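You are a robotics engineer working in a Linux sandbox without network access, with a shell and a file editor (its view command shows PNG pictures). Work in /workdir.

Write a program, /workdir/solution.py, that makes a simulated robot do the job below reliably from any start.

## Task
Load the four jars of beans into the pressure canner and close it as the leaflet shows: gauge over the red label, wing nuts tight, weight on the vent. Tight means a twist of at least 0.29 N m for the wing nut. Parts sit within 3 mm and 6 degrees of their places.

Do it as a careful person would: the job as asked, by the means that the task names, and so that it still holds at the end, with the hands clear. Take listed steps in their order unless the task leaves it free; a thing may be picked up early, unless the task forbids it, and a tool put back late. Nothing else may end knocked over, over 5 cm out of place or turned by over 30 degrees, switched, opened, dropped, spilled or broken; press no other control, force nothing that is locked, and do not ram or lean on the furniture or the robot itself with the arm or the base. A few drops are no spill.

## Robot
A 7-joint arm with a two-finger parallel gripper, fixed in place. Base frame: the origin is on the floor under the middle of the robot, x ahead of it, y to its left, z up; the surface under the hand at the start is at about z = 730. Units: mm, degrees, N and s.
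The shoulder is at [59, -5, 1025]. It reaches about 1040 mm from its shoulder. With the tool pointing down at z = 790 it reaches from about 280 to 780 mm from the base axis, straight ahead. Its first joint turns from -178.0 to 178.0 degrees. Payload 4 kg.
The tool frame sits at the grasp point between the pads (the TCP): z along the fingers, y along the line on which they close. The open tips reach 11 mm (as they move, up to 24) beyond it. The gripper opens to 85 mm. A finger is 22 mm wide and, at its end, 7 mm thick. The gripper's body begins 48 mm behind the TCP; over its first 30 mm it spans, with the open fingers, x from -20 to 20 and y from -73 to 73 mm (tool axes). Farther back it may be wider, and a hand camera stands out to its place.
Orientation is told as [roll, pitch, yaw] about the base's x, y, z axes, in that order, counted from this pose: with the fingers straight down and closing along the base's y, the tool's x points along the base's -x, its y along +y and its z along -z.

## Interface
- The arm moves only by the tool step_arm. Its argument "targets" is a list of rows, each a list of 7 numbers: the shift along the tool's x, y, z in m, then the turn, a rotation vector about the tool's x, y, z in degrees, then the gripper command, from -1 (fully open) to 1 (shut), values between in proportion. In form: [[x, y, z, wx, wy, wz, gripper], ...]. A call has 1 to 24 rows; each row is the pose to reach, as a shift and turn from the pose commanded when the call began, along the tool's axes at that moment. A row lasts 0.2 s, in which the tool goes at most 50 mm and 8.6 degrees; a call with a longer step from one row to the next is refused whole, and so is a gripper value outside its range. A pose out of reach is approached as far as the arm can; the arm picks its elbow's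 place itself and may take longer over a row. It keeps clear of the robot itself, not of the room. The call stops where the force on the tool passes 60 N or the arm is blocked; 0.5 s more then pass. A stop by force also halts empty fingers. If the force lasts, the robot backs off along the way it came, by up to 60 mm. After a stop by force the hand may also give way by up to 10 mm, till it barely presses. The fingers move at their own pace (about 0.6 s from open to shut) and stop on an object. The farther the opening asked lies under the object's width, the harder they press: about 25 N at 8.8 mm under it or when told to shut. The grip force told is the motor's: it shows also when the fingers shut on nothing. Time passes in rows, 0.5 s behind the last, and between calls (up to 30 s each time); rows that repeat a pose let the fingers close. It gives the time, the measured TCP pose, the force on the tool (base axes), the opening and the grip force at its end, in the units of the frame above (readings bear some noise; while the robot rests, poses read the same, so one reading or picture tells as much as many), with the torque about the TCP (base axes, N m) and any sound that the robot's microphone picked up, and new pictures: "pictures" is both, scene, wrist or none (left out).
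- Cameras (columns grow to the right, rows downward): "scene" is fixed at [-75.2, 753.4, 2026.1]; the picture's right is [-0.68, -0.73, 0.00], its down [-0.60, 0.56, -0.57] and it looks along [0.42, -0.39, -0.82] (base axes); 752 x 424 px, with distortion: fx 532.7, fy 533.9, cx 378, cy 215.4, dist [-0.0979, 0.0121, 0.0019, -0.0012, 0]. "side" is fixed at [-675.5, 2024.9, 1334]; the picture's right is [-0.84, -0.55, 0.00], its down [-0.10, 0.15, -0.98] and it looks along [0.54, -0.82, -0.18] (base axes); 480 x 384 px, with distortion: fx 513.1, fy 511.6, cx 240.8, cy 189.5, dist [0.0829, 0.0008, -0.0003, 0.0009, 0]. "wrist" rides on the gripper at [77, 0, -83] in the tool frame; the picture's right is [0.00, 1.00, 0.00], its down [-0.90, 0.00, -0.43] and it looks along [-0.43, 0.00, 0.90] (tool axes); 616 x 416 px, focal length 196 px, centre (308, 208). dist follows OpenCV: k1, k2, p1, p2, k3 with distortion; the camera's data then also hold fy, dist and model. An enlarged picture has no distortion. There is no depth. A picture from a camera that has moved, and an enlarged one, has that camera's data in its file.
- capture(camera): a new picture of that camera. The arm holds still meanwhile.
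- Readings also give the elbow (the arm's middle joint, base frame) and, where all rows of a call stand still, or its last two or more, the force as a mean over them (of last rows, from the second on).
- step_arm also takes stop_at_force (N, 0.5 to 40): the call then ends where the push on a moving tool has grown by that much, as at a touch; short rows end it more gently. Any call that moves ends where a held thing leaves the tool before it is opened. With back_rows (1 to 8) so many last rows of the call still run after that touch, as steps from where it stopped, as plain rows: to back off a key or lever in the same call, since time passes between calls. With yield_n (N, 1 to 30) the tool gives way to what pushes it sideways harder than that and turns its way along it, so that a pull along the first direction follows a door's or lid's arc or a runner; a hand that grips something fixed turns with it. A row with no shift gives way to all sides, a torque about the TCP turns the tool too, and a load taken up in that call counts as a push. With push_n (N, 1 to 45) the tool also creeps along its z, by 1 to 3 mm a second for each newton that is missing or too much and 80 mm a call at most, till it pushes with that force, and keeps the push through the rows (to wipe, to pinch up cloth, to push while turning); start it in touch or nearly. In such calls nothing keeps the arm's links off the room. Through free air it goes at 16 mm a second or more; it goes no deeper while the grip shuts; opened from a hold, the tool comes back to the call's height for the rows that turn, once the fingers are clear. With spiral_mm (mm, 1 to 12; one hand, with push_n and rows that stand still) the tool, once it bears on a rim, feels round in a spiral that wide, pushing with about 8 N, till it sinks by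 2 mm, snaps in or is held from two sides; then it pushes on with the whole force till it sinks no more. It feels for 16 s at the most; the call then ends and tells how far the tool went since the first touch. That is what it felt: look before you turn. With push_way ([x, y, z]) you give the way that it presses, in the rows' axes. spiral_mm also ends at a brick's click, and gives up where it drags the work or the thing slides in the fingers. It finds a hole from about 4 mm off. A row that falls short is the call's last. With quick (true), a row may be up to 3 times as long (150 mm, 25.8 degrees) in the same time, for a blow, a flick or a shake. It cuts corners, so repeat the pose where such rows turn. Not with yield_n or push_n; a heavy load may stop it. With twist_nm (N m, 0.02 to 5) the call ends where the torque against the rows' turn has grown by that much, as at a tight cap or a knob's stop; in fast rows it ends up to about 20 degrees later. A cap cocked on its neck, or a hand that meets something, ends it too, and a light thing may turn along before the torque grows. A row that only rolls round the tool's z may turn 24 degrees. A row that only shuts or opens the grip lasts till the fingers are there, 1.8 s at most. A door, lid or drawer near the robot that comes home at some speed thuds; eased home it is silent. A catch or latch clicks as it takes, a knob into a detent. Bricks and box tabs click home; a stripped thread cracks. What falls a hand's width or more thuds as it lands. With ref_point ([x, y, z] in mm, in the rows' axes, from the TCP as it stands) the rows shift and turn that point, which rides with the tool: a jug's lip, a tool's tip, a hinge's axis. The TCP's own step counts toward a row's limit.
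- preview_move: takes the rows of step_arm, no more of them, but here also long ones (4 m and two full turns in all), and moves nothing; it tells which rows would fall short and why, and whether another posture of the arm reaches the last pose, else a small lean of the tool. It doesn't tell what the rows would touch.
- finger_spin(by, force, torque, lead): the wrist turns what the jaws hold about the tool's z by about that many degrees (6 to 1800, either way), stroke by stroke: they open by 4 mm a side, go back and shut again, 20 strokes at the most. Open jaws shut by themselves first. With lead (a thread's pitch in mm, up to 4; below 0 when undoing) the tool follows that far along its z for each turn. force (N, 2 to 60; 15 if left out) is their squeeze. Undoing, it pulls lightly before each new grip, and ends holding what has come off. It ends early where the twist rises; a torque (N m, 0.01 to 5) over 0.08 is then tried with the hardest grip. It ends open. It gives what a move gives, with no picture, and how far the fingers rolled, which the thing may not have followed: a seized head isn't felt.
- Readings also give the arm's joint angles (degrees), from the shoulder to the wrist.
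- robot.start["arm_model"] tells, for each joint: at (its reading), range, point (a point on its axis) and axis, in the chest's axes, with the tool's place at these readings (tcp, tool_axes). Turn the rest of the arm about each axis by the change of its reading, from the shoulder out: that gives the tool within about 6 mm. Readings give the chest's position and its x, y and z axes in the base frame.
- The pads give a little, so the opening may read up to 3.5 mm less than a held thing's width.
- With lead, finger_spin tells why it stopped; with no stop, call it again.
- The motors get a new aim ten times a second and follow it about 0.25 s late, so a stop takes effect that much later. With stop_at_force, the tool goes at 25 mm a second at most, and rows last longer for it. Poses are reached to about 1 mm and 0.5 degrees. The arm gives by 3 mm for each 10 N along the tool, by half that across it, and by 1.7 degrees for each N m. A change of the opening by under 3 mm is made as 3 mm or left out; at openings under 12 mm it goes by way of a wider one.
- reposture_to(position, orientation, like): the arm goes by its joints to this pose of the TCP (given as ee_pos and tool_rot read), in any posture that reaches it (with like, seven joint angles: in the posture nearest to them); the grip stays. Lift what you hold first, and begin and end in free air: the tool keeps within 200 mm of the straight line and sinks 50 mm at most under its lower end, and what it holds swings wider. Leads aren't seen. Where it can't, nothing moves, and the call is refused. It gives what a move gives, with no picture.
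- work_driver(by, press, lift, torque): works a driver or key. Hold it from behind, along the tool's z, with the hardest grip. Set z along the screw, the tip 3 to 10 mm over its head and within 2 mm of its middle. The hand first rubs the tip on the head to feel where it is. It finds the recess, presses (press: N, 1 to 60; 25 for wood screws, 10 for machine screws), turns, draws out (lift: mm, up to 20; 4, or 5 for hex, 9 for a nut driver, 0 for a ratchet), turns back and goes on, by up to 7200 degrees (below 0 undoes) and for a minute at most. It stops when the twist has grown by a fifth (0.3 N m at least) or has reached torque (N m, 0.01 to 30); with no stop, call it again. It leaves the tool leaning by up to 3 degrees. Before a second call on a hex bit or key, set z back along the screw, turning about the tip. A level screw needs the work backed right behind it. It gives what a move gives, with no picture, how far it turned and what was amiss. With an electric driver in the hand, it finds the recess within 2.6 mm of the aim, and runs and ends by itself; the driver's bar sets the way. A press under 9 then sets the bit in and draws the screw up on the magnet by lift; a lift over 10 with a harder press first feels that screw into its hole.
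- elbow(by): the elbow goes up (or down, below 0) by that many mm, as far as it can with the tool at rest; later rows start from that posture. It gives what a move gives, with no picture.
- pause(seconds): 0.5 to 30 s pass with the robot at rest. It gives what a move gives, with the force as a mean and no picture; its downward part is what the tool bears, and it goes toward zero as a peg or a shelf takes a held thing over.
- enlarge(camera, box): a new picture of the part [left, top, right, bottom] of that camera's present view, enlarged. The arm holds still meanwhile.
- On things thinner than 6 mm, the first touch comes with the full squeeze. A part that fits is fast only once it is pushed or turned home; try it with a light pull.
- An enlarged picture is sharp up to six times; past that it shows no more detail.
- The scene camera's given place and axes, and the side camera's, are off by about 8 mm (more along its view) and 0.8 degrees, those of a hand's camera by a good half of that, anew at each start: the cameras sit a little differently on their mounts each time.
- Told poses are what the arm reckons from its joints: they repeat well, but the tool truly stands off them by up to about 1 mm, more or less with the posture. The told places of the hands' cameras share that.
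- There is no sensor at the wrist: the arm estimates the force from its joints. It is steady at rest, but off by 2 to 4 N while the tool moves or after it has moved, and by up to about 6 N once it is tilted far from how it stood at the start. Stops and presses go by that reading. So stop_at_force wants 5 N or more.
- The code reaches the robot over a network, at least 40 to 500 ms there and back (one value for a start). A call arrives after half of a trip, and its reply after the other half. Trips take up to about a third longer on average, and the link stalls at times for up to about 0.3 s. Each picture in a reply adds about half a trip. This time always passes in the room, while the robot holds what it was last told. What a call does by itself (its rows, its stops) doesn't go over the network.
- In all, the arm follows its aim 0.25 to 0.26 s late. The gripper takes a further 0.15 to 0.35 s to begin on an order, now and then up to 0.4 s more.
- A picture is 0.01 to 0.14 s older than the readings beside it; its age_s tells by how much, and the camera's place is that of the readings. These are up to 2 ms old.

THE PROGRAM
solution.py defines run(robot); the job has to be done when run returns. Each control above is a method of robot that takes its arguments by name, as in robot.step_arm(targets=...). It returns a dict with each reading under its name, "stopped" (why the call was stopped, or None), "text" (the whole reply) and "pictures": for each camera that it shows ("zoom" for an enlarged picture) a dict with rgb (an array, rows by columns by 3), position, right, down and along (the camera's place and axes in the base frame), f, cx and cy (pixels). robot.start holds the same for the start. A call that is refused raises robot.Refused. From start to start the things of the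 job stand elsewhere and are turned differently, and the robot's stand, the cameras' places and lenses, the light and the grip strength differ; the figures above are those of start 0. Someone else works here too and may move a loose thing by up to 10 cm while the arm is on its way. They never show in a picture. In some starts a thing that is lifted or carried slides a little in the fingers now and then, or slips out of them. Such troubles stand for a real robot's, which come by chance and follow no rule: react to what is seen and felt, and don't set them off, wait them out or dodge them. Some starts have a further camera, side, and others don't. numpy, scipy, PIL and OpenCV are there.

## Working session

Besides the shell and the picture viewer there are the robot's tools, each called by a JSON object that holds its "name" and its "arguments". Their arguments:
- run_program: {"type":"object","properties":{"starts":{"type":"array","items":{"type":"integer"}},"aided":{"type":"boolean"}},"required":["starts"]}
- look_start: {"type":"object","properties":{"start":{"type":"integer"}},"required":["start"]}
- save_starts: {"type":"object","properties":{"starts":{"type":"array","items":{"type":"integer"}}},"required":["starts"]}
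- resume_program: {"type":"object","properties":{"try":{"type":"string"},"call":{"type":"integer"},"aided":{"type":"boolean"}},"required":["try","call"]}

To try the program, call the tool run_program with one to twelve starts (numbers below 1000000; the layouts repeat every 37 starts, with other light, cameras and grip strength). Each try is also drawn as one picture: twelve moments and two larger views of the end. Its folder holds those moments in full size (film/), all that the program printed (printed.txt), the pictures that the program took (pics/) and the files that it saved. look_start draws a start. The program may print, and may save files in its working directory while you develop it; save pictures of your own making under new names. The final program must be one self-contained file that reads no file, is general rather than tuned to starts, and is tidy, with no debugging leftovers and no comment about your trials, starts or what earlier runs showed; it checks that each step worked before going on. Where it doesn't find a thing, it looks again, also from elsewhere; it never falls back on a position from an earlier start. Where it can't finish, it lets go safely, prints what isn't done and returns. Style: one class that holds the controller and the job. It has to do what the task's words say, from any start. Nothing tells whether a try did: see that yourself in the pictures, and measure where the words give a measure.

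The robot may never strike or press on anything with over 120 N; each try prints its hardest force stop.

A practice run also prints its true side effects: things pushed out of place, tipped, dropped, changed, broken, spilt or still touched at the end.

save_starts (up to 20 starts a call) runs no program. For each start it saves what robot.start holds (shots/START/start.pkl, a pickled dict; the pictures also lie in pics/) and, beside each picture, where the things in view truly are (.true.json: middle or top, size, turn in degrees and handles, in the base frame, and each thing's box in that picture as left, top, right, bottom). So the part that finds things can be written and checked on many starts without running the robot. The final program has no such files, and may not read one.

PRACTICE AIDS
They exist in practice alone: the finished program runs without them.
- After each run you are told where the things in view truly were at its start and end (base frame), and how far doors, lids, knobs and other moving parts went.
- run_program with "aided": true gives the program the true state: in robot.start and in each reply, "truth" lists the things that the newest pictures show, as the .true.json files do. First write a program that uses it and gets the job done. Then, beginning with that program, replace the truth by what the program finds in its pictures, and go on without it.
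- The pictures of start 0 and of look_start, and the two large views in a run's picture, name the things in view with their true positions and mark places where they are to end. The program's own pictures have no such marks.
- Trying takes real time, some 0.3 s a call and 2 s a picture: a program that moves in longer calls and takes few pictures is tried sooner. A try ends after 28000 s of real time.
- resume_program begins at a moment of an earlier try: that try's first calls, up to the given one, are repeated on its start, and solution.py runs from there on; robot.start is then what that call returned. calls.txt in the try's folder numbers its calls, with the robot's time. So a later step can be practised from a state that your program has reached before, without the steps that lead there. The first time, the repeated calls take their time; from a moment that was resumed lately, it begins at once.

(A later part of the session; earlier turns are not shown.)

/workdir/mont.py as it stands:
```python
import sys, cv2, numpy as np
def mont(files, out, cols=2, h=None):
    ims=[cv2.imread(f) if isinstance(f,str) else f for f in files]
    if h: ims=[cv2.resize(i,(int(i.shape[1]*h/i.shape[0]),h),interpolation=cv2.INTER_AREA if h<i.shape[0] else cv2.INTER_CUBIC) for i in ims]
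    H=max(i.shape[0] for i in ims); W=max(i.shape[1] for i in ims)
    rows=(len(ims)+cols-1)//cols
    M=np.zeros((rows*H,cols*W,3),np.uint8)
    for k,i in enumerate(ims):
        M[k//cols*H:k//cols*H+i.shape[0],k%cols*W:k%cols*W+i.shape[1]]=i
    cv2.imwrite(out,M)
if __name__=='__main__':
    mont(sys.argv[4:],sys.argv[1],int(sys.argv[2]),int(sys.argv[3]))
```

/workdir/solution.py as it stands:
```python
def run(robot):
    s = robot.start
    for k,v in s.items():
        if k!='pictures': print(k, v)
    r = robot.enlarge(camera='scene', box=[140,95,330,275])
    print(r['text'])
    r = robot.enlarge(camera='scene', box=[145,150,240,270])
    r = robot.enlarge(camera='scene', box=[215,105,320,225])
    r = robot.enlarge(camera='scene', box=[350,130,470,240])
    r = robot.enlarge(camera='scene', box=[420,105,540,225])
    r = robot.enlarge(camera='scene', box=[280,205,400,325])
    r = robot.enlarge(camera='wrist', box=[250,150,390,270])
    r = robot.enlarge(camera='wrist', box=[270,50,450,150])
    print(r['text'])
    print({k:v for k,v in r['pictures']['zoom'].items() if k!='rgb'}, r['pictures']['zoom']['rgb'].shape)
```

View /workdir/tmp/a.png

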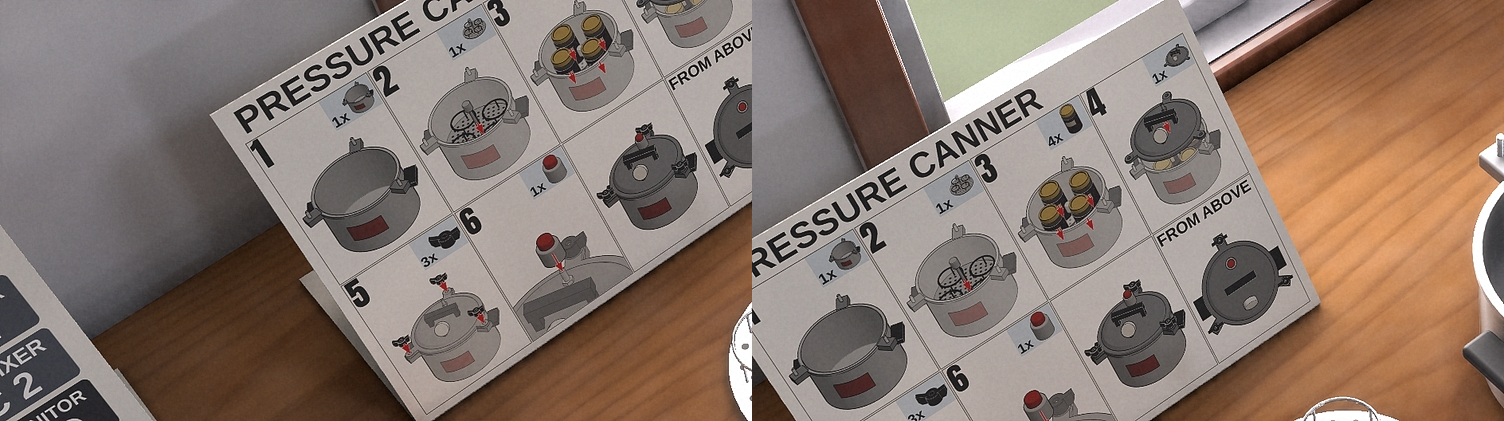

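View /workdir/tmp/b.png

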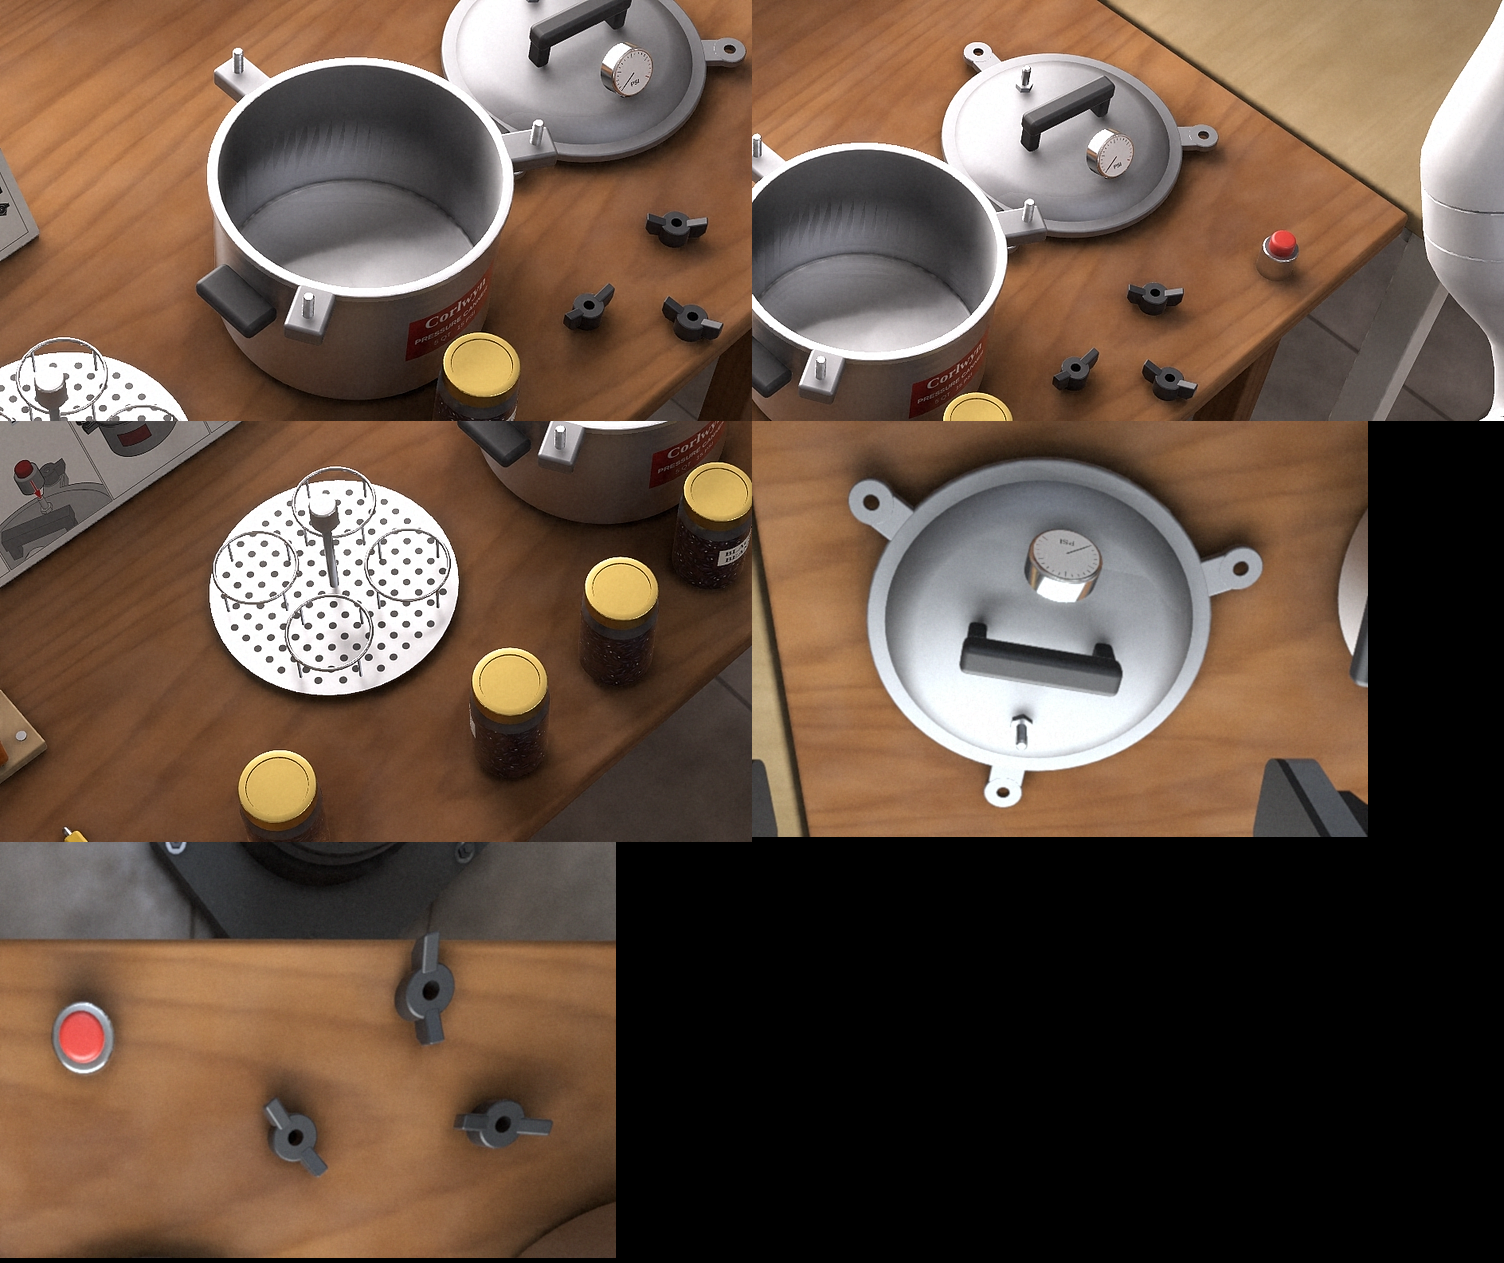

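View /workdir/tmp/c.png

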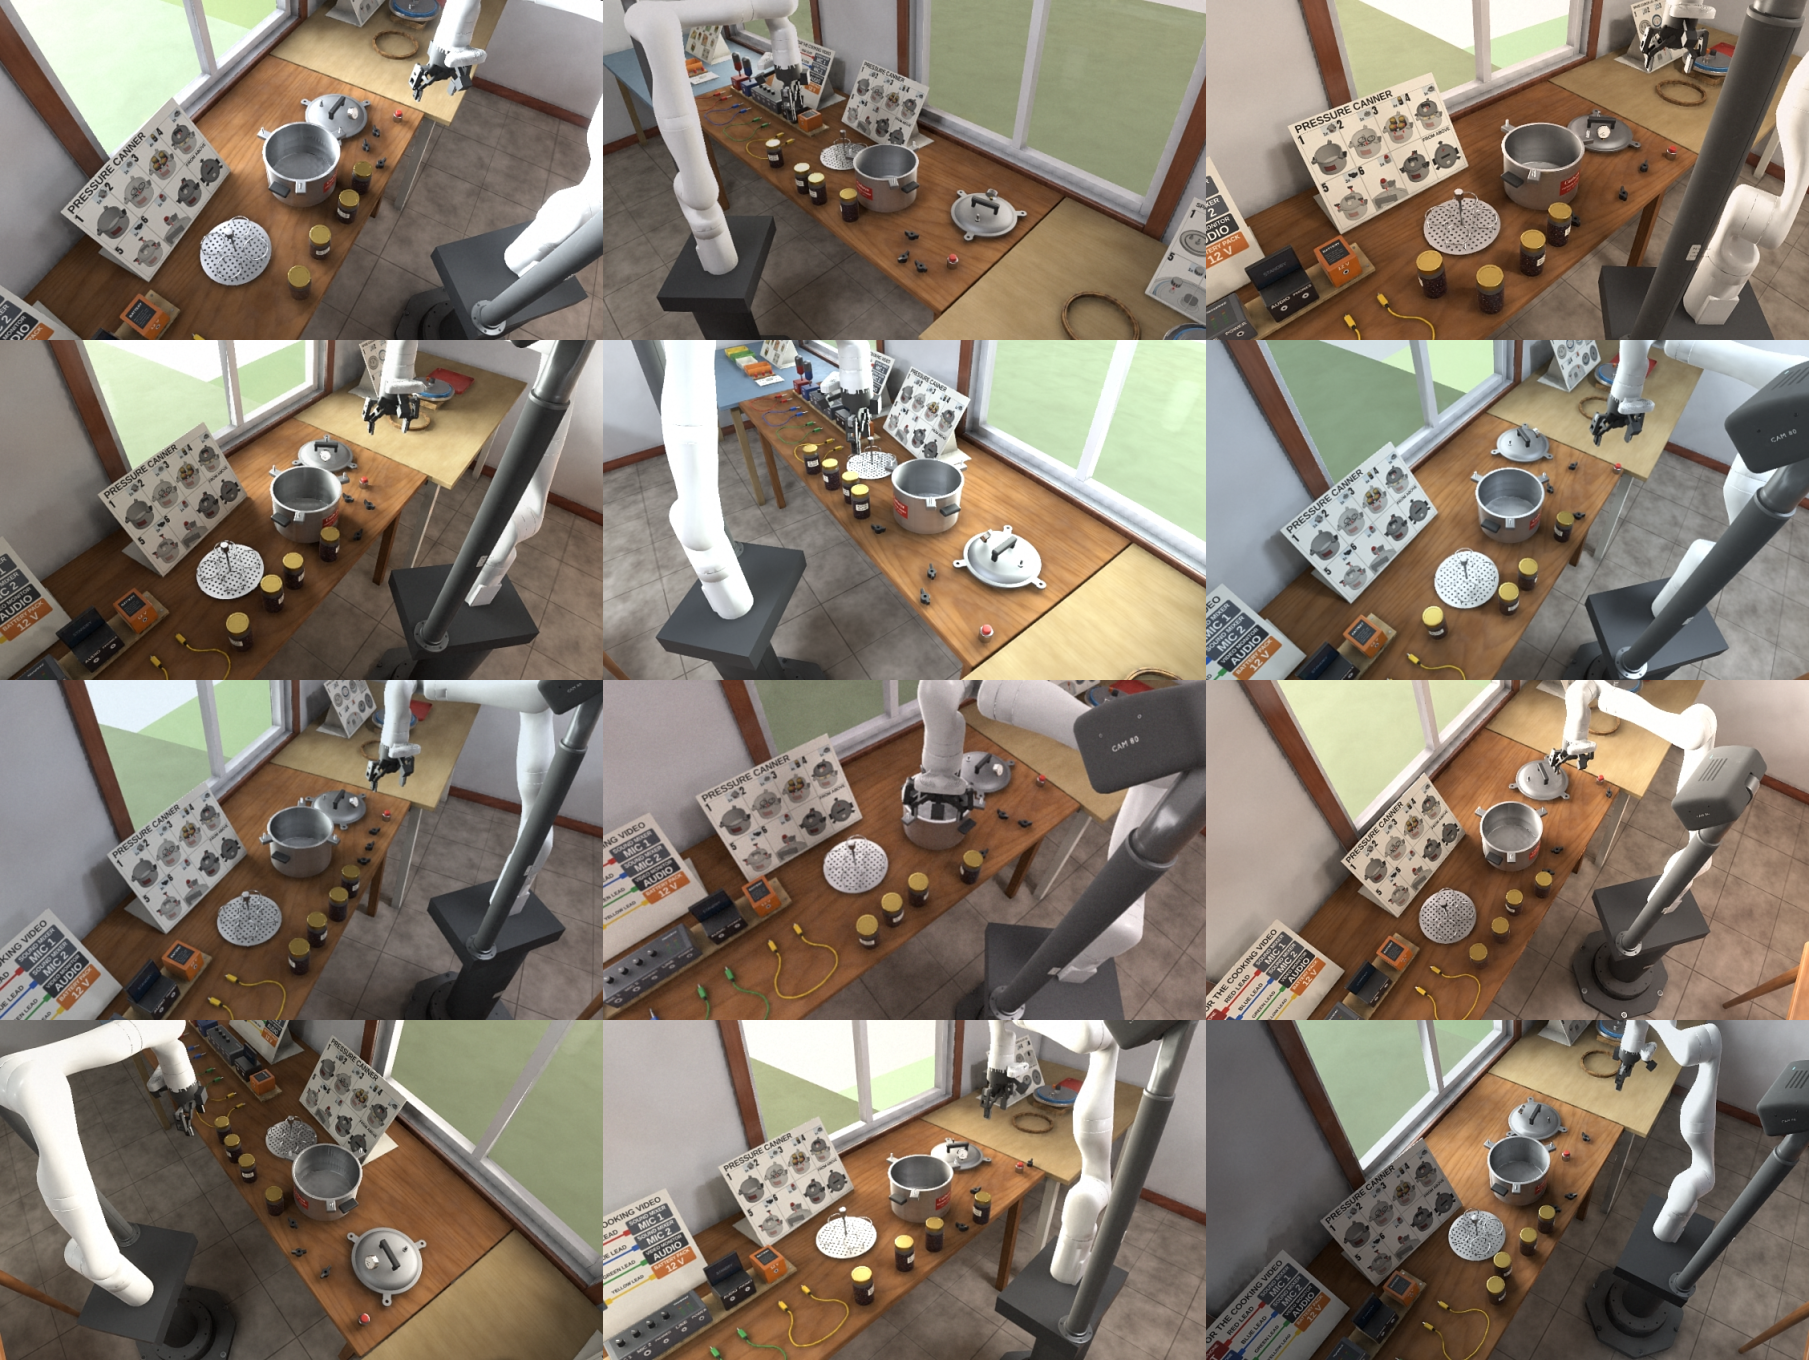

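```bash
cd /workdir; cat > tmp/t.py <<'E'
import pickle, json, numpy as np
for s in range(20):
    st=pickle.load(open(f'shots/{s}/start.pkl','rb'))
    T={}
    import glob
    for f in glob.glob(f'shots/{s}/pics/*.true.json'):
        for t in json.load(open(f))['things']:
            T[(t['name'],tuple(t['centre']))]=t
    print('==',s,st['ee_pos'],st['tool_rot'],st['joint angles'],st['chest position'],list(st['pictures']), 'wf',st['pictures']['wrist']['f'], st['pictures']['wrist'].get('dist'))
    o={}
    for (n,c),t in sorted(T.items()):
        o.setdefault(n,[]).append(f"{c[0]:.0f},{c[1]:.0f},{c[2]:.0f}/{t['yaw']:.0f}")
    print('  ',' | '.join(n+' '+' '.join(v) for n,v in o.items()))
    print('  ', {n:t['size'] for (n,c),t in T.items()} if s<4 else '')
E
python3 tmp/t.py
```

```text
== 0 [482.0, -251.4, 1059.1] [0.0, 0.0, 0.0] [-11.8, 26.6, 32.0, 72.5, -13.9, 84.6, -137.6] [0.1, -0.1, 1024.7] ['scene', 'wrist', 'side'] wf 196.4 None
   bean jar 388,215,782/66 388,329,782/128 399,99,782/-88 437,503,782/96 | canner lid 616,-240,768/-101 | canner pot 577,65,813/-90 | jar rack 585,339,792/-86 | vent weight 375,-274,750/-52 | wing nut 353,-100,742/-166 414,-49,742/86 421,-160,742/42
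   {'canner pot': [276.0, 258.0, 167.0], 'jar rack': [200.0, 200.0, 124.0], 'bean jar': [58.0, 58.0, 104.0], 'canner lid': [257.0, 259.0, 77.0], 'vent weight': [32.0, 32.0, 40.0], 'wing nut': [48.0, 24.0, 24.0]}
== 1 [412.3, 201.9, 1089.5] [-0.1, -0.1, -0.1] [0.4, 16.9, -40.3, 82.7, 11.0, 84.3, 139.4] [0.2, 0.0, 1025.0] ['scene', 'wrist', 'side'] wf 196.4 None
   bean jar 145,615,782/44 240,536,782/-84 327,428,782/-140 413,357,782/55 | canner lid 738,349,768/-46 | canner pot 505,535,813/-45 | jar rack 297,764,792/-66 | vent weight 660,126,750/-31 | wing nut 478,263,742/-59 560,283,742/-6 613,227,742/0
   {'canner pot': [276.0, 258.0, 167.0], 'jar rack': [200.0, 200.0, 124.0], 'bean jar': [58.0, 58.0, 104.0], 'canner lid': [257.0, 259.0, 77.0], 'vent weight': [32.0, 32.0, 40.0], 'wing nut': [48.0, 24.0, 24.0]}
== 2 [287.8, 242.3, 1122.2] [0.0, 0.0, 0.1] [45.6, 2.5, -1.0, 89.9, 0.0, 87.6, 133.5] [-0.2, 0.0, 1024.7] ['scene', 'wrist', 'side'] wf 196.4 None
   bean jar 100,538,782/-3 245,369,782/-31 306,307,782/-40 425,217,782/-94 | canner lid 867,202,768/149 | canner pot 558,357,813/-48 | jar rack 368,591,792/-30 | vent weight 746,-4,750/123 | wing nut 602,21,742/50 629,117,742/-26 653,-17,742/131
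   {'canner pot': [276.0, 258.0, 167.0], 'jar rack': [200.0, 200.0, 124.0], 'bean jar': [58.0, 58.0, 104.0], 'canner lid': [257.0, 259.0, 77.0], 'vent weight': [32.0, 32.0, 40.0], 'wing nut': [48.0, 24.0, 24.0]}
== 3 [453.9, 74.5, 1115.9] [0.0, 0.0, 0.0] [-32.4, 22.5, -65.2, 78.7, 20.3, 91.3, 149.4] [-0.1, -0.1, 1024.7] ['scene', 'wrist', 'side'] wf 196.4 None
   bean jar 56,470,782/99 87,601,782/-165 159,382,782/-28 251,318,782/-20 | canner lid 747,153,768/-91 | canner pot 468,372,813/-40 | jar rack 283,565,792/-47 | vent weight 612,-63,750/36 | wing nut 309,269,742/-161 415,124,742/3 544,38,742/156
   {'canner pot': [276.0, 258.0, 167.0], 'jar rack': [200.0, 200.0, 124.0], 'bean jar': [58.0, 58.0, 104.0], 'canner lid': [257.0, 259.0, 77.0], 'vent weight': [32.0, 32.0, 40.0], 'wing nut': [48.0, 24.0, 24.0]}
== 4 [369.1, 226.2, 1095.7] [0.0, 0.0, 0.0] [17.6, 11.0, -22.9, 86.0, 4.3, 83.9, 139.5] [0.1, -0.0, 1024.9] ['scene', 'wrist', 'side'] wf 196.4 None
   bean jar -10,656,782/-120 93,570,782/-19 160,508,782/-28 247,392,782/-19 | canner lid 774,320,768/-101 | canner pot 421,457,813/-45 | jar rack 219,693,792/148 | vent weight 557,210,750/-40 | wing nut 309,287,742/-44 443,217,742/34 487,284,742/40
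   
== 5 [336.7, 313.1, 1063.4] [0.0, -0.1, 0.0] [49.3, 14.9, 1.2, 85.8, -0.3, 79.2, 132.0] [0.1, -0.1, 1024.7] ['scene', 'wrist', 'side'] wf 196.4 None
   bean jar 38,639,782/30 144,553,782/-46 238,487,782/-41 289,417,782/25 | canner lid 752,272,768/-130 | canner pot 510,472,813/-49 | jar rack 252,714,792/-124 | vent weight 693,21,750/-141 | wing nut 360,346,742/-11 537,106,742/119 545,195,742/104
   
== 6 [446.3, 106.6, 1093.1] [0.0, 0.2, 0.0] [-29.7, 25.0, -69.3, 82.4, 23.1, 88.5, 141.6] [-0.0, -0.1, 1024.9] ['scene', 'wrist', 'side'] wf 196.4 None
   bean jar 152,672,782/-92 181,461,782/-63 247,388,782/-14 397,226,782/-157 | canner lid 880,262,768/12 | canner pot 519,399,813/-42 | jar rack 298,568,792/-48 | vent weight 658,-92,750/-32 | wing nut 464,143,742/-99 611,206,742/-174 712,79,742/118
   
== 7 [371.8, 311.8, 1064.9] [-0.1, 0.0, 0.0] [45.3, 18.1, 0.6, 81.1, -0.2, 80.9, 135.3] [0.1, -0.0, 1024.8] ['scene', 'wrist', 'side'] wf 196.4 None
   bean jar 61,696,782/-173 131,621,782/-46 201,527,782/105 278,456,782/-56 | canner lid 726,335,768/-42 | canner pot 478,542,813/130 | jar rack 270,794,792/-156 | vent weight 590,166,750/150 | wing nut 392,353,742/75 454,302,742/-63 528,249,742/-86
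   
== 8 [243.4, 389.9, 1084.8] [0.0, 0.0, 0.0] [73.0, 16.3, 11.6, 80.2, -3.2, 83.9, 118.5] [-0.1, 0.0, 1024.6] ['scene', 'wrist', 'side'] wf 196.4 None
   bean jar 78,539,782/-92 149,485,782/-38 219,422,782/-9 312,274,782/-178 | canner lid 790,249,768/-32 | canner pot 493,401,813/52 | jar rack 313,625,792/-40 | vent weight 749,12,750/-26 | wing nut 395,234,742/131 540,88,742/90 570,162,742/-131
   
== 9 [483.8, 246.1, 1047.7] [-0.1, 0.0, 0.2] [15.7, 27.3, -24.0, 72.9, 10.9, 82.1, 141.3] [-0.1, 0.1, 1024.8] ['scene', 'wrist', 'side'] wf 196.4 None
   bean jar 8,669,782/132 77,583,782/21 163,515,782/-143 206,401,782/94 | canner lid 704,276,768/3 | canner pot 427,478,813/-43 | jar rack 189,748,792/-143 | vent weight 642,19,750/163 | wing nut 271,358,742/-120 355,300,742/92 570,5,742/164
   
== 10 [176.1, 424.7, 1050.6] [0.0, 0.0, 0.0] [75.0, 18.4, 0.6, 83.4, -0.2, 78.3, 105.7] [0.0, 0.2, 1024.8] ['scene', 'wrist', 'side'] wf 196.4 None
   bean jar 149,630,782/-171 211,550,782/-47 286,472,782/13 407,358,782/144 | canner lid 805,246,768/-57 | canner pot 576,459,813/-47 | jar rack 401,673,792/-42 | vent weight 734,39,750/-119 | wing nut 477,310,742/141 515,214,742/13 607,162,742/-119
   
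== 11 [442.9, -122.2, 1102.0] [0.0, 0.0, 0.1] [-1.9, 12.2, 20.6, 82.9, -4.3, 85.7, -157.5] [0.2, 0.0, 1024.7] ['scene', 'wrist', 'side'] wf 196.4 None
   bean jar 400,-36,782/170 433,176,782/-15 442,470,782/-63 445,301,782/-78 | canner lid 730,-315,768/-125 | canner pot 631,42,813/-86 | jar rack 674,341,792/-150 | vent weight 462,-390,750/92 | wing nut 419,47,742/15 453,-458,742/101 508,-152,742/-108
   
== 12 [413.6, -312.0, 1041.4] [-0.1, -0.1, 0.0] [-27.6, 23.1, 21.4, 79.2, -8.4, 79.1, -131.0] [-0.1, 0.1, 1024.8] ['scene', 'wrist', 'side'] wf 196.4 None
   bean jar 441,199,782/-54 453,306,782/-68 455,508,782/-93 480,426,782/-101 | canner lid 705,-239,768/97 | canner pot 640,75,813/-94 | jar rack 633,350,792/-90 | vent weight 519,-124,750/-154 | wing nut 420,38,742/37 444,116,742/-2 494,-259,742/153
   
== 13 [317.2, 401.7, 1029.0] [0.0, 0.0, -0.1] [57.6, 23.9, 0.6, 79.2, -0.2, 76.9, 122.9] [0.0, 0.1, 1024.8] ['scene', 'wrist', 'side'] wf 196.4 None
   bean jar 119,704,782/-45 146,546,782/-60 220,493,782/152 338,358,782/78 | canner lid 736,244,768/129 | canner pot 515,444,813/-46 | jar rack 302,679,792/-46 | vent weight 514,146,750/152 | wing nut 402,298,742/-41 489,223,742/98 575,119,742/31
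   
== 14 [459.1, 22.2, 1090.0] [0.0, 0.0, 0.0] [-45.5, 36.9, -90.2, 83.1, 37.2, 95.6, 139.4] [-0.1, 0.2, 1024.7] ['scene', 'wrist', 'side'] wf 196.4 None
   bean jar 352,156,782/12 389,488,782/-165 423,300,782/-62 441,386,782/-96 | canner lid 630,-242,768/-98 | canner pot 582,67,813/-93 | jar rack 660,357,792/3 | vent weight 426,-345,750/60 | wing nut 367,-317,742/96 369,-177,742/57 418,122,742/93
   
== 15 [428.9, 167.4, 1100.6] [0.1, -0.1, -0.1] [-9.4, 17.9, -47.2, 81.0, 13.1, 86.6, 142.8] [-0.1, 0.1, 1024.9] ['scene', 'wrist', 'side'] wf 196.4 None
   bean jar -18,647,782/70 76,587,782/-50 123,500,782/-21 234,387,782/27 | canner lid 700,319,768/-53 | canner pot 436,486,813/-44 | jar rack 248,726,792/-46 | vent weight 671,79,750/-178 | wing nut 373,304,742/-149 478,224,742/57 505,152,742/118
   
== 16 [318.6, 332.0, 1106.5] [0.0, 0.0, 0.0] [53.1, 14.6, 1.6, 78.2, -0.4, 87.1, 128.5] [-0.0, -0.1, 1024.7] ['scene', 'wrist', 'side'] wf 196.4 None
   bean jar -5,666,782/28 64,598,782/-55 141,506,782/-15 241,368,782/-53 | canner lid 698,230,768/-111 | canner pot 436,465,813/-38 | jar rack 234,695,792/-56 | vent weight 585,-18,750/-6 | wing nut 317,290,742/93 466,126,742/88 544,95,742/126
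   
== 17 [180.8, 422.8, 1060.4] [0.0, 0.0, 0.0] [73.9, 18.0, 0.1, 82.0, 0.0, 79.9, 106.2] [-0.1, -0.0, 1024.8] ['scene', 'wrist', 'side'] wf 196.4 None
   bean jar 82,726,782/-115 90,550,782/-24 158,466,782/-143 234,384,782/-71 | canner lid 712,236,768/45 | canner pot 470,433,813/-50 | jar rack 284,658,792/-53 | vent weight 608,-17,750/-18 | wing nut 360,232,742/109 481,134,742/-99 620,73,742/-143
   
== 18 [350.9, 297.6, 1092.9] [0.1, -0.1, 0.1] [44.1, 14.2, -1.8, 81.4, 0.4, 84.3, 134.2] [0.1, -0.1, 1024.9] ['scene', 'wrist', 'side'] wf 196.4 None
   bean jar 67,628,782/-71 147,537,782/-46 229,486,782/58 336,323,782/-18 | canner lid 773,191,768/129 | canner pot 482,487,813/-45 | jar rack 278,728,792/-172 | vent weight 590,338,750/-163 | wing nut 451,266,742/-67 510,213,742/137 535,263,742/-59
   
== 19 [462.9, -34.8, 1047.8] [0.0, -0.1, -0.1] [122.2, -43.6, 82.7, 92.1, 43.3, 93.4, 141.0] [0.1, 0.1, 1024.7] ['scene', 'wrist', 'side'] wf 196.4 None
   bean jar 153,642,782/31 219,551,782/-39 296,507,782/-23 317,392,782/-175 | canner lid 814,254,768/-157 | canner pot 574,478,813/-42 | jar rack 372,693,792/-24 | vent weight 615,145,750/76 | wing nut 471,286,742/-5 679,69,742/-1 742,-1,742/66
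   
```

```bash
cd /workdir; python3 mont.py tmp/c.png 3 380 shots/{1,2,3,4,5,6,7,8,9,10,11,12}/pics/000_wrist.png
```

```text
(no output)
```

View /workdir/tmp/c.png

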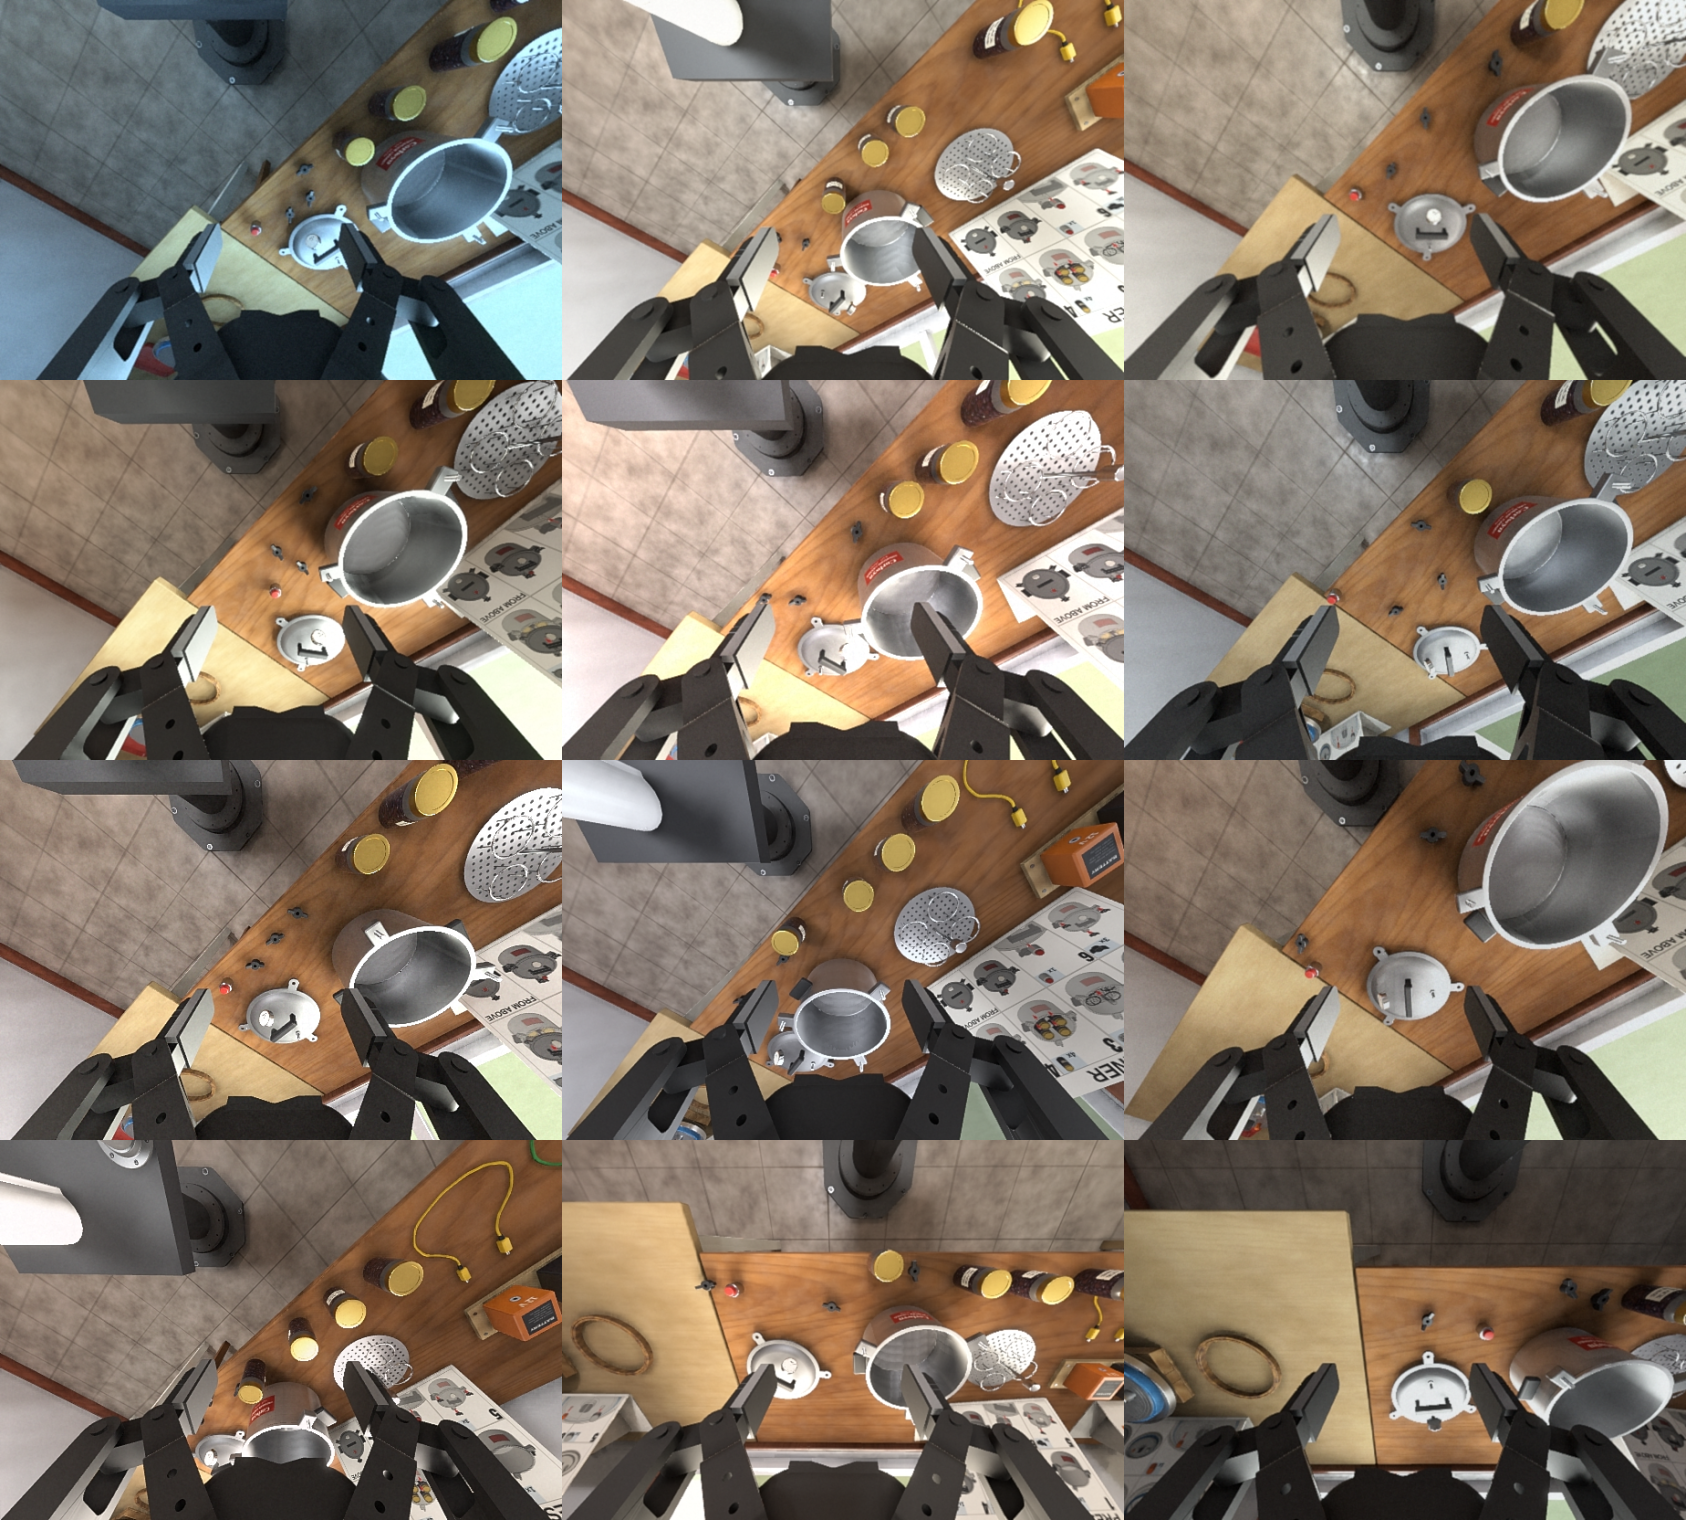

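```bash
cd /workdir; cat > tmp/t.py <<'E'
import pickle, json, numpy as np
from scipy.spatial.transform import Rotation as R
np.set_printoptions(precision=2,suppress=True,linewidth=200)
for s in range(20):
    st=pickle.load(open(f'shots/{s}/start.pkl','rb'))
    am=st['arm_model']
    Rt=R.from_euler('xyz',st['tool_rot'],degrees=True).as_matrix()@np.diag([-1,1,-1.])
    w=st['pictures']['wrist']
    sc=st['pictures']['scene']
    print(s,am['point'][0],am['point'][1],'cam',Rt.T@(w['position']-st['ee_pos']),Rt.T@w['along'],Rt.T@w['right'],w['rgb'].shape,w['f'],'scene',sc['position'],sc['f'],sc['rgb'].shape)
print(st.keys(), w.keys(), sc.keys())
E
python3 tmp/t.py
```

```text
0 [60.0, 0.0, -128.4] [58.9, -5.3, 0.0] cam [ 76.3   0.5 -82.1] [-0.43  0.    0.9 ] [ 0.  1. -0.] (416, 616, 3) 196.4 scene [ -75.2  753.4 2026.1] 532.7 (424, 752, 3)
1 [60.0, 0.0, -128.4] [60.0, -5.4, 0.0] cam [ 75.27   0.63 -77.93] [-0.43 -0.    0.9 ] [-0.  1.  0.] (416, 616, 3) 196.4 scene [-183.4  676.5 1715.3] 469.6 (424, 752, 3)
2 [60.0, 0.0, -128.4] [63.8, -3.8, 0.0] cam [ 76.7    1.23 -82.1 ] [-0.43  0.    0.9 ] [ 0.  1. -0.] (416, 616, 3) 196.4 scene [ 600.3 -893.3 1690.7] 532.7 (424, 752, 3)
3 [60.0, 0.0, -128.4] [57.1, -4.5, 0.0] cam [ 77.8   0.5 -82.1] [-0.43  0.    0.9 ] [-0.  1. -0.] (416, 616, 3) 196.4 scene [-453.8  403.6 1528.6] 511.2 (424, 752, 3)
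4 [60.0, 0.0, -128.4] [61.6, -5.1, 0.0] cam [ 75.6  -0.6 -81.8] [-0.43  0.    0.9 ] [ 0.  1. -0.] (416, 616, 3) 196.4 scene [-449.4  542.9 1617.3] 456.2 (424, 752, 3)
5 [60.0, 0.0, -128.4] [64.1, -3.5, 0.0] cam [ 76.36   1.4  -82.03] [-0.43  0.    0.9 ] [0. 1. 0.] (416, 616, 3) 196.4 scene [ 578.6 -482.6 1505.1] 463.7 (424, 752, 3)
6 [60.0, 0.0, -128.4] [57.3, -4.7, 0.0] cam [ 76.59  -1.4  -81.93] [-0.43  0.    0.9 ] [0. 1. 0.] (416, 616, 3) 196.4 scene [-260.5  574.1 1725.6] 444.2 (424, 752, 3)
7 [60.0, 0.0, -128.4] [63.8, -3.8, 0.0] cam [ 77.6    0.36 -82.5 ] [-0.43  0.    0.9 ] [ 0.  1. -0.] (416, 616, 3) 196.4 scene [-564.9  881.9 1797.7] 532.7 (424, 752, 3)
8 [60.0, 0.0, -128.4] [65.1, -1.6, 0.0] cam [ 76.2   1.  -82.1] [-0.43 -0.    0.9 ] [-0.  1.  0.] (416, 616, 3) 196.4 scene [-311.3  386.1 1717.9] 460.5 (424, 752, 3)
9 [60.0, 0.0, -128.4] [61.5, -5.2, 0.0] cam [ 77.9   -0.67 -82.1 ] [-0.43 -0.    0.9 ] [-0.  1.  0.] (416, 616, 3) 196.4 scene [-393.6  666.7 2092.3] 513.7 (424, 752, 3)
10 [60.0, 0.0, -128.4] [65.2, -1.4, 0.0] cam [ 76.1  -1.  -81.8] [-0.43  0.    0.9 ] [0. 1. 0.] (416, 616, 3) 196.4 scene [ 599.  -217.7 1773.3] 435.5 (424, 752, 3)
11 [60.0, 0.0, -128.4] [59.8, -5.4, 0.0] cam [ 77.2   -1.17 -82.1 ] [-0.43 -0.    0.9 ] [-0.  1.  0.] (416, 616, 3) 196.4 scene [-206.8  962.2 1698.6] 532.7 (424, 752, 3)
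12 [60.0, 0.0, -128.4] [57.5, -4.8, 0.0] cam [ 76.36  -0.84 -82.13] [-0.43 -0.    0.9 ] [0. 1. 0.] (416, 616, 3) 196.4 scene [ 152.   922.9 2045.4] 528.2 (424, 752, 3)
13 [60.0, 0.0, -128.4] [64.5, -2.9, 0.0] cam [ 76.4    1.07 -81.8 ] [-0.43 -0.    0.9 ] [0. 1. 0.] (416, 616, 3) 196.4 scene [ 571.  -447.9 1511.2] 516.7 (424, 752, 3)
14 [60.0, 0.0, -128.4] [56.2, -3.8, 0.0] cam [ 77.3   0.9 -82.4] [-0.43  0.    0.9 ] [0. 1. 0.] (416, 616, 3) 196.4 scene [ -35.   721.9 1505.7] 472.3 (424, 752, 3)
15 [60.0, 0.0, -128.4] [59.1, -5.3, 0.0] cam [ 76.86   1.01 -82.13] [-0.43 -0.    0.9 ] [-0.  1.  0.] (416, 616, 3) 196.4 scene [-1068.9   594.4  1975.5] 532.7 (424, 752, 3)
16 [60.0, 0.0, -128.4] [64.3, -3.2, 0.0] cam [ 77.3  -0.9 -82.1] [-0.43  0.    0.9 ] [-0.  1. -0.] (416, 616, 3) 196.4 scene [ 610.9 -386.6 1626.9] 423.7 (424, 752, 3)
17 [60.0, 0.0, -128.4] [65.2, -1.5, 0.0] cam [ 77.5   0.1 -82.4] [-0.43  0.    0.9 ] [ 0.  1. -0.] (416, 616, 3) 196.4 scene [ 535.1 -281.4 1696.1] 408.6 (424, 752, 3)
18 [60.0, 0.0, -128.4] [63.7, -3.9, 0.0] cam [ 75.86  -0.42 -82.33] [-0.43  0.    0.9 ] [-0.  1. -0.] (416, 616, 3) 196.4 scene [ 596.5 -283.9 1721.3] 475.8 (424, 752, 3)
19 [60.0, 0.0, -128.4] [64.5, 2.9, 0.0] cam [ 76.96  -1.33 -81.83] [-0.43  0.    0.9 ] [ 0.  1. -0.] (416, 616, 3) 196.4 scene [-192.3  608.3 1675.4] 436.0 (424, 752, 3)
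dict_keys(['stopped', 'text', 'clock', 'ee_pos', 'tool_rot', 'ft_force', 'ft_torque', 'width', 'finger_force', 'joint angles', 'elbow', 'chest position', 'chest axes', 'pictures', 'arm_model']) dict_keys(['position', 'right', 'down', 'along', 'f', 'cx', 'cy', 'age_s', 'rgb']) dict_keys(['position', 'right', 'down', 'along', 'f', 'cx', 'cy', 'fy', 'dist', 'model', 'age_s', 'rgb'])
```

```bash
cd /workdir; cat > base.py <<'E'
import numpy as np, cv2, pickle
from scipy.spatial.transform import Rotation as Rot
np.set_printoptions(precision=1, suppress=True, linewidth=200)
D = np.diag([-1., 1., -1.])
SH = np.array([60., 0., 1025.])
def rz(a): return Rot.from_euler('z', a, degrees=True).as_matrix()
def rv(v): return Rot.from_rotvec(np.asarray(v,float), degrees=True).as_matrix()
def az(p): return np.degrees(np.arctan2(p[1], p[0]-60))
def wrap(a, per=360.): return (a+per/2) % per - per/2
def unit(a): return np.array([np.cos(np.radians(a)), np.sin(np.radians(a)), 0.])
class X:
    def __init__(s, robot):
        s.r = robot; s.st = robot.start; s.g = -1; s.truth = {}; s.n=0
        s.upd(robot.start)
    def upd(s, st):
        s.st = st
        if 'truth' in st and st['truth']: s.T = st['truth']
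        return st
    def get(s, name): return [t for t in s.T if t['name']==name]
    @property
    def p(s): return np.array(s.st['ee_pos'], float)
    @property
    def R(s): return Rot.from_euler('xyz', s.st['tool_rot'], degrees=True).as_matrix() @ D
    def state(s):
        z = s.R[:,2]; ax = np.cross([0,0,-1.], z); n = np.linalg.norm(ax)
        lean = ax/max(n,1e-9)*np.degrees(np.arctan2(n,-z[2]))
        M = rv(-lean) @ s.R @ D
        yaw = np.degrees(np.arctan2(M[1,0], M[0,0]))
        ref = az(s.p) + s.st['joint angles'][6] - 180
        return ref + wrap(yaw-ref), lean
    def rows(s, poses, g=None):
        p, R = s.p, s.R
        return [[*(R.T@(q-p)/1000), *Rot.from_matrix(R.T@Q).as_rotvec(degrees=True), s.g if g is None else g] for q,Q in poses]
    def send(s, rows, **k):
        k.setdefault('pictures','none')
        st = s.upd(s.r.step_arm(targets=[[float(x) for x in r] for r in rows], **k))
        if st['stopped']: print('  STOP', st['stopped'])
        return st
    def go(s, p, yaw=None, lean=None, step=40., astep=7.5, **k):
        y0, l0 = s.state(); p0 = s.p; p = np.array(p, float)
        yaw = y0 if yaw is None else yaw; lean = l0 if lean is None else np.array(lean,float)
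        n = int(max(1, np.ceil(np.linalg.norm(p-p0)/step), np.ceil((abs(yaw-y0)+np.linalg.norm(lean-l0))/astep)))
        poses = [(p0+(p-p0)*t, rv(l0+(lean-l0)*t)@rz(y0+(yaw-y0)*t)@D) for t in np.arange(1,n+1)/n]
        for i in range(0,n,20):
            st = s.send(s.rows(poses[i:i+20]), **k)
            if st['stopped']: break
        return st
    def grip(s, w):
        s.g = float(np.clip(1-2*w/85.,-1,1))
        return s.send([[0,0,0,0,0,0,s.g]]*2)
    def show(s, tag=''):
        st=s.st; print(tag, st['clock'], st['ee_pos'], st['tool_rot'], 'F',st['ft_force'], 'T',st['ft_torque'], 'w', st['width'], st['finger_force'], 'q', st['joint angles'])
    def lean_out(s, a, ang):
        "tool z leans toward azimuth a"
        return np.cross([0,0,-1.], unit(a))*ang
    def cam(s):
        st = s.upd(s.r.capture(camera='wrist')); return st['pictures']['wrist']
    def zoom(s, c, P, half, camera='wrist'):
        d = np.array(P)-c['position']; z = d@c['along']
        u = c['cx']+c['f']*(d@c['right'])/z; v = c['cy']+c['f']*(d@c['down'])/z
        H,W = c['rgb'].shape[:2]
        h = min(c['f']*half/z, H/2); w = h*W/H
        u = np.clip(u,w,W-w); v = np.clip(v,h,H-h)
        return s.r.enlarge(camera=camera, box=[int(round(x)) for x in (u-w,v-h,u+w,v+h)])['pictures']['zoom']
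E
cat > exp.py <<'E'
def run(robot):
    x = X(robot)
    T = {n:[np.array(t['centre']) for t in x.get(n)] for n in ['canner pot','jar rack','canner lid','wing nut','vent weight','bean jar']}
    x.show()
    pot=T['canner pot'][0]; rack=T['jar rack'][0]; lid=T['canner lid'][0]; nut=T['wing nut'][2]; wt=T['vent weight'][0]
    def views(P, z, half, yaws, back=60):
        for y in yaws:
            x.go(np.r_[P[:2]+back*unit(y+180)[:2], z], yaw=y, lean=[0,0,0]); x.show()
            c=x.cam(); x.zoom(c,P,half)
    x.go([500,-200,1080],yaw=-270)
    views(lid, 950, 140, [-300,-200,-100], back=40)
    views(nut, 800, 35, [-60,-160,-300], back=40)
    views(wt, 810, 35, [-300,-200], back=40)
    x.go([400,-200,1020])
    views(np.r_[pot[:2],870], 1020, 150, [-300,-190,-60], back=40)
    views(rack, 980, 125, [-10,-90,-290], back=40)
E
cat base.py exp.py > solution.py
```

```text
(no output)
```

{"name": "run_program", "arguments": {"starts": [0], "aided": true}}

```text
start 0: the program crashed; ended at 6 s after 4 calls; force stops 0; side effects: none; picture: runs/003_start0/film.png
truly, at the start (base frame, mm): canner pot middle [577.0, 65.0, 813.0], turned -90.0 degrees; jar rack middle [585.0, 339.0, 792.0], turned -86.0 degrees; bean jar middle [437.0, 503.0, 782.0], turned 96.0 degrees; bean jar middle [399.0, 99.0, 782.0], turned -88.0 degrees; bean jar middle [388.0, 329.0, 782.0], turned 128.0 degrees; bean jar middle [388.0, 215.0, 782.0], turned 66.0 degrees; canner lid middle [616.0, -240.0, 768.0], turned -101.0 degrees; vent weight middle [375.0, -274.0, 750.0], turned -52.0 degrees; wing nut middle [414.0, -49.0, 742.0], turned 86.0 degrees; wing nut middle [353.0, -100.0, 742.0], turned -166.0 degrees; wing nut middle [421.0, -160.0, 742.0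], turned 42.0 degrees
truly, at the end (base frame, mm): canner pot middle [577.0, 65.0, 813.0], turned -90.0 degrees; jar rack middle [585.0, 339.0, 792.0], turned -86.0 degrees; bean jar middle [437.0, 503.0, 782.0], turned 96.0 degrees; bean jar middle [399.0, 99.0, 782.0], turned -88.0 degrees; bean jar middle [388.0, 329.0, 782.0], turned 128.0 degrees; bean jar middle [388.0, 215.0, 782.0], turned 66.0 degrees; canner lid middle [616.0, -240.0, 768.0], turned -101.0 degrees; vent weight middle [375.0, -274.0, 750.0], turned -52.0 degrees; wing nut middle [414.0, -49.0, 742.0], turned 86.0 degrees; wing nut middle [353.0, -100.0, 742.0], turned -166.0 degrees; wing nut middle [421.0, -160.0, 742.0], turned 42.0 degrees
 0.0 [482.0, -251.4, 1059.1] [0.0, 0.0, 0.0] F [0.0, 0.0, 0.0] T [0.0, 0.0, 0.0] w 85.2 0.0 q [-11.8, 26.6, 32.0, 72.5, -13.9, 84.6, -137.6]
 5.4 [596.4, -274.4, 950.5] [-0.1, 0.0, 59.5] F [-0.2, -0.8, -0.2] T [0.14, 0.06, 0.15] w 85.2 0.0 q [-18.8, 44.8, 19.1, 58.1, -13.6, 78.9, -85.2]
Traceback (most recent call last):
  File "solution.py", line 75, in run
    views(lid, 950, 140, [-300,-200,-100], back=40)
    ~~~~~^^^^^^^^^^^^^^^^^^^^^^^^^^^^^^^^^^^^^^^^^^
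  File "solution.py", line 72, in views
    x.go(np.r_[P[:2]+back*unit(y+180)[:2], z], yaw=y, lean=[0,0,0]); x.show()
    ~~~~^^^^^^^^^^^^^^^^^^^^^^^^^^^^^^^^^^^^^^^^^^^^^^^^^^^^^^^^^^^
  File "solution.py", line 40, in go
    y0, l0 = s.state(); p0 = s.p; p = np.array(p, float)
             ~~~~~~~^^
  File "solution.py", line 25, in state
    z = s.R[:,2]; ax = np.cross([0,0,-1.], z); n = np.linalg.norm(ax)
        ^^^
  File "solution.py", line 23, in R
    def R(s): return Rot.from_euler('xyz', s.st['tool_rot'], degrees=True).as_matrix() @ D
                                           ~~~~^^^^^^^^^^^^
KeyError: 'tool_rot'
```

```bash
cd /workdir; python3 - <<'E'
s=open('base.py').read()
s=s.replace("        s.st = st\n        if 'truth'","        s.st = {**s.st, **st}\n        if 'truth'")
s=s.replace("if 'truth' in st and st['truth']: s.T = st['truth']","if st.get('truth'): s.T = st['truth']")
open('base.py','w').write(s)
E
cat base.py exp.py > solution.py
```

```text
(no output)
```

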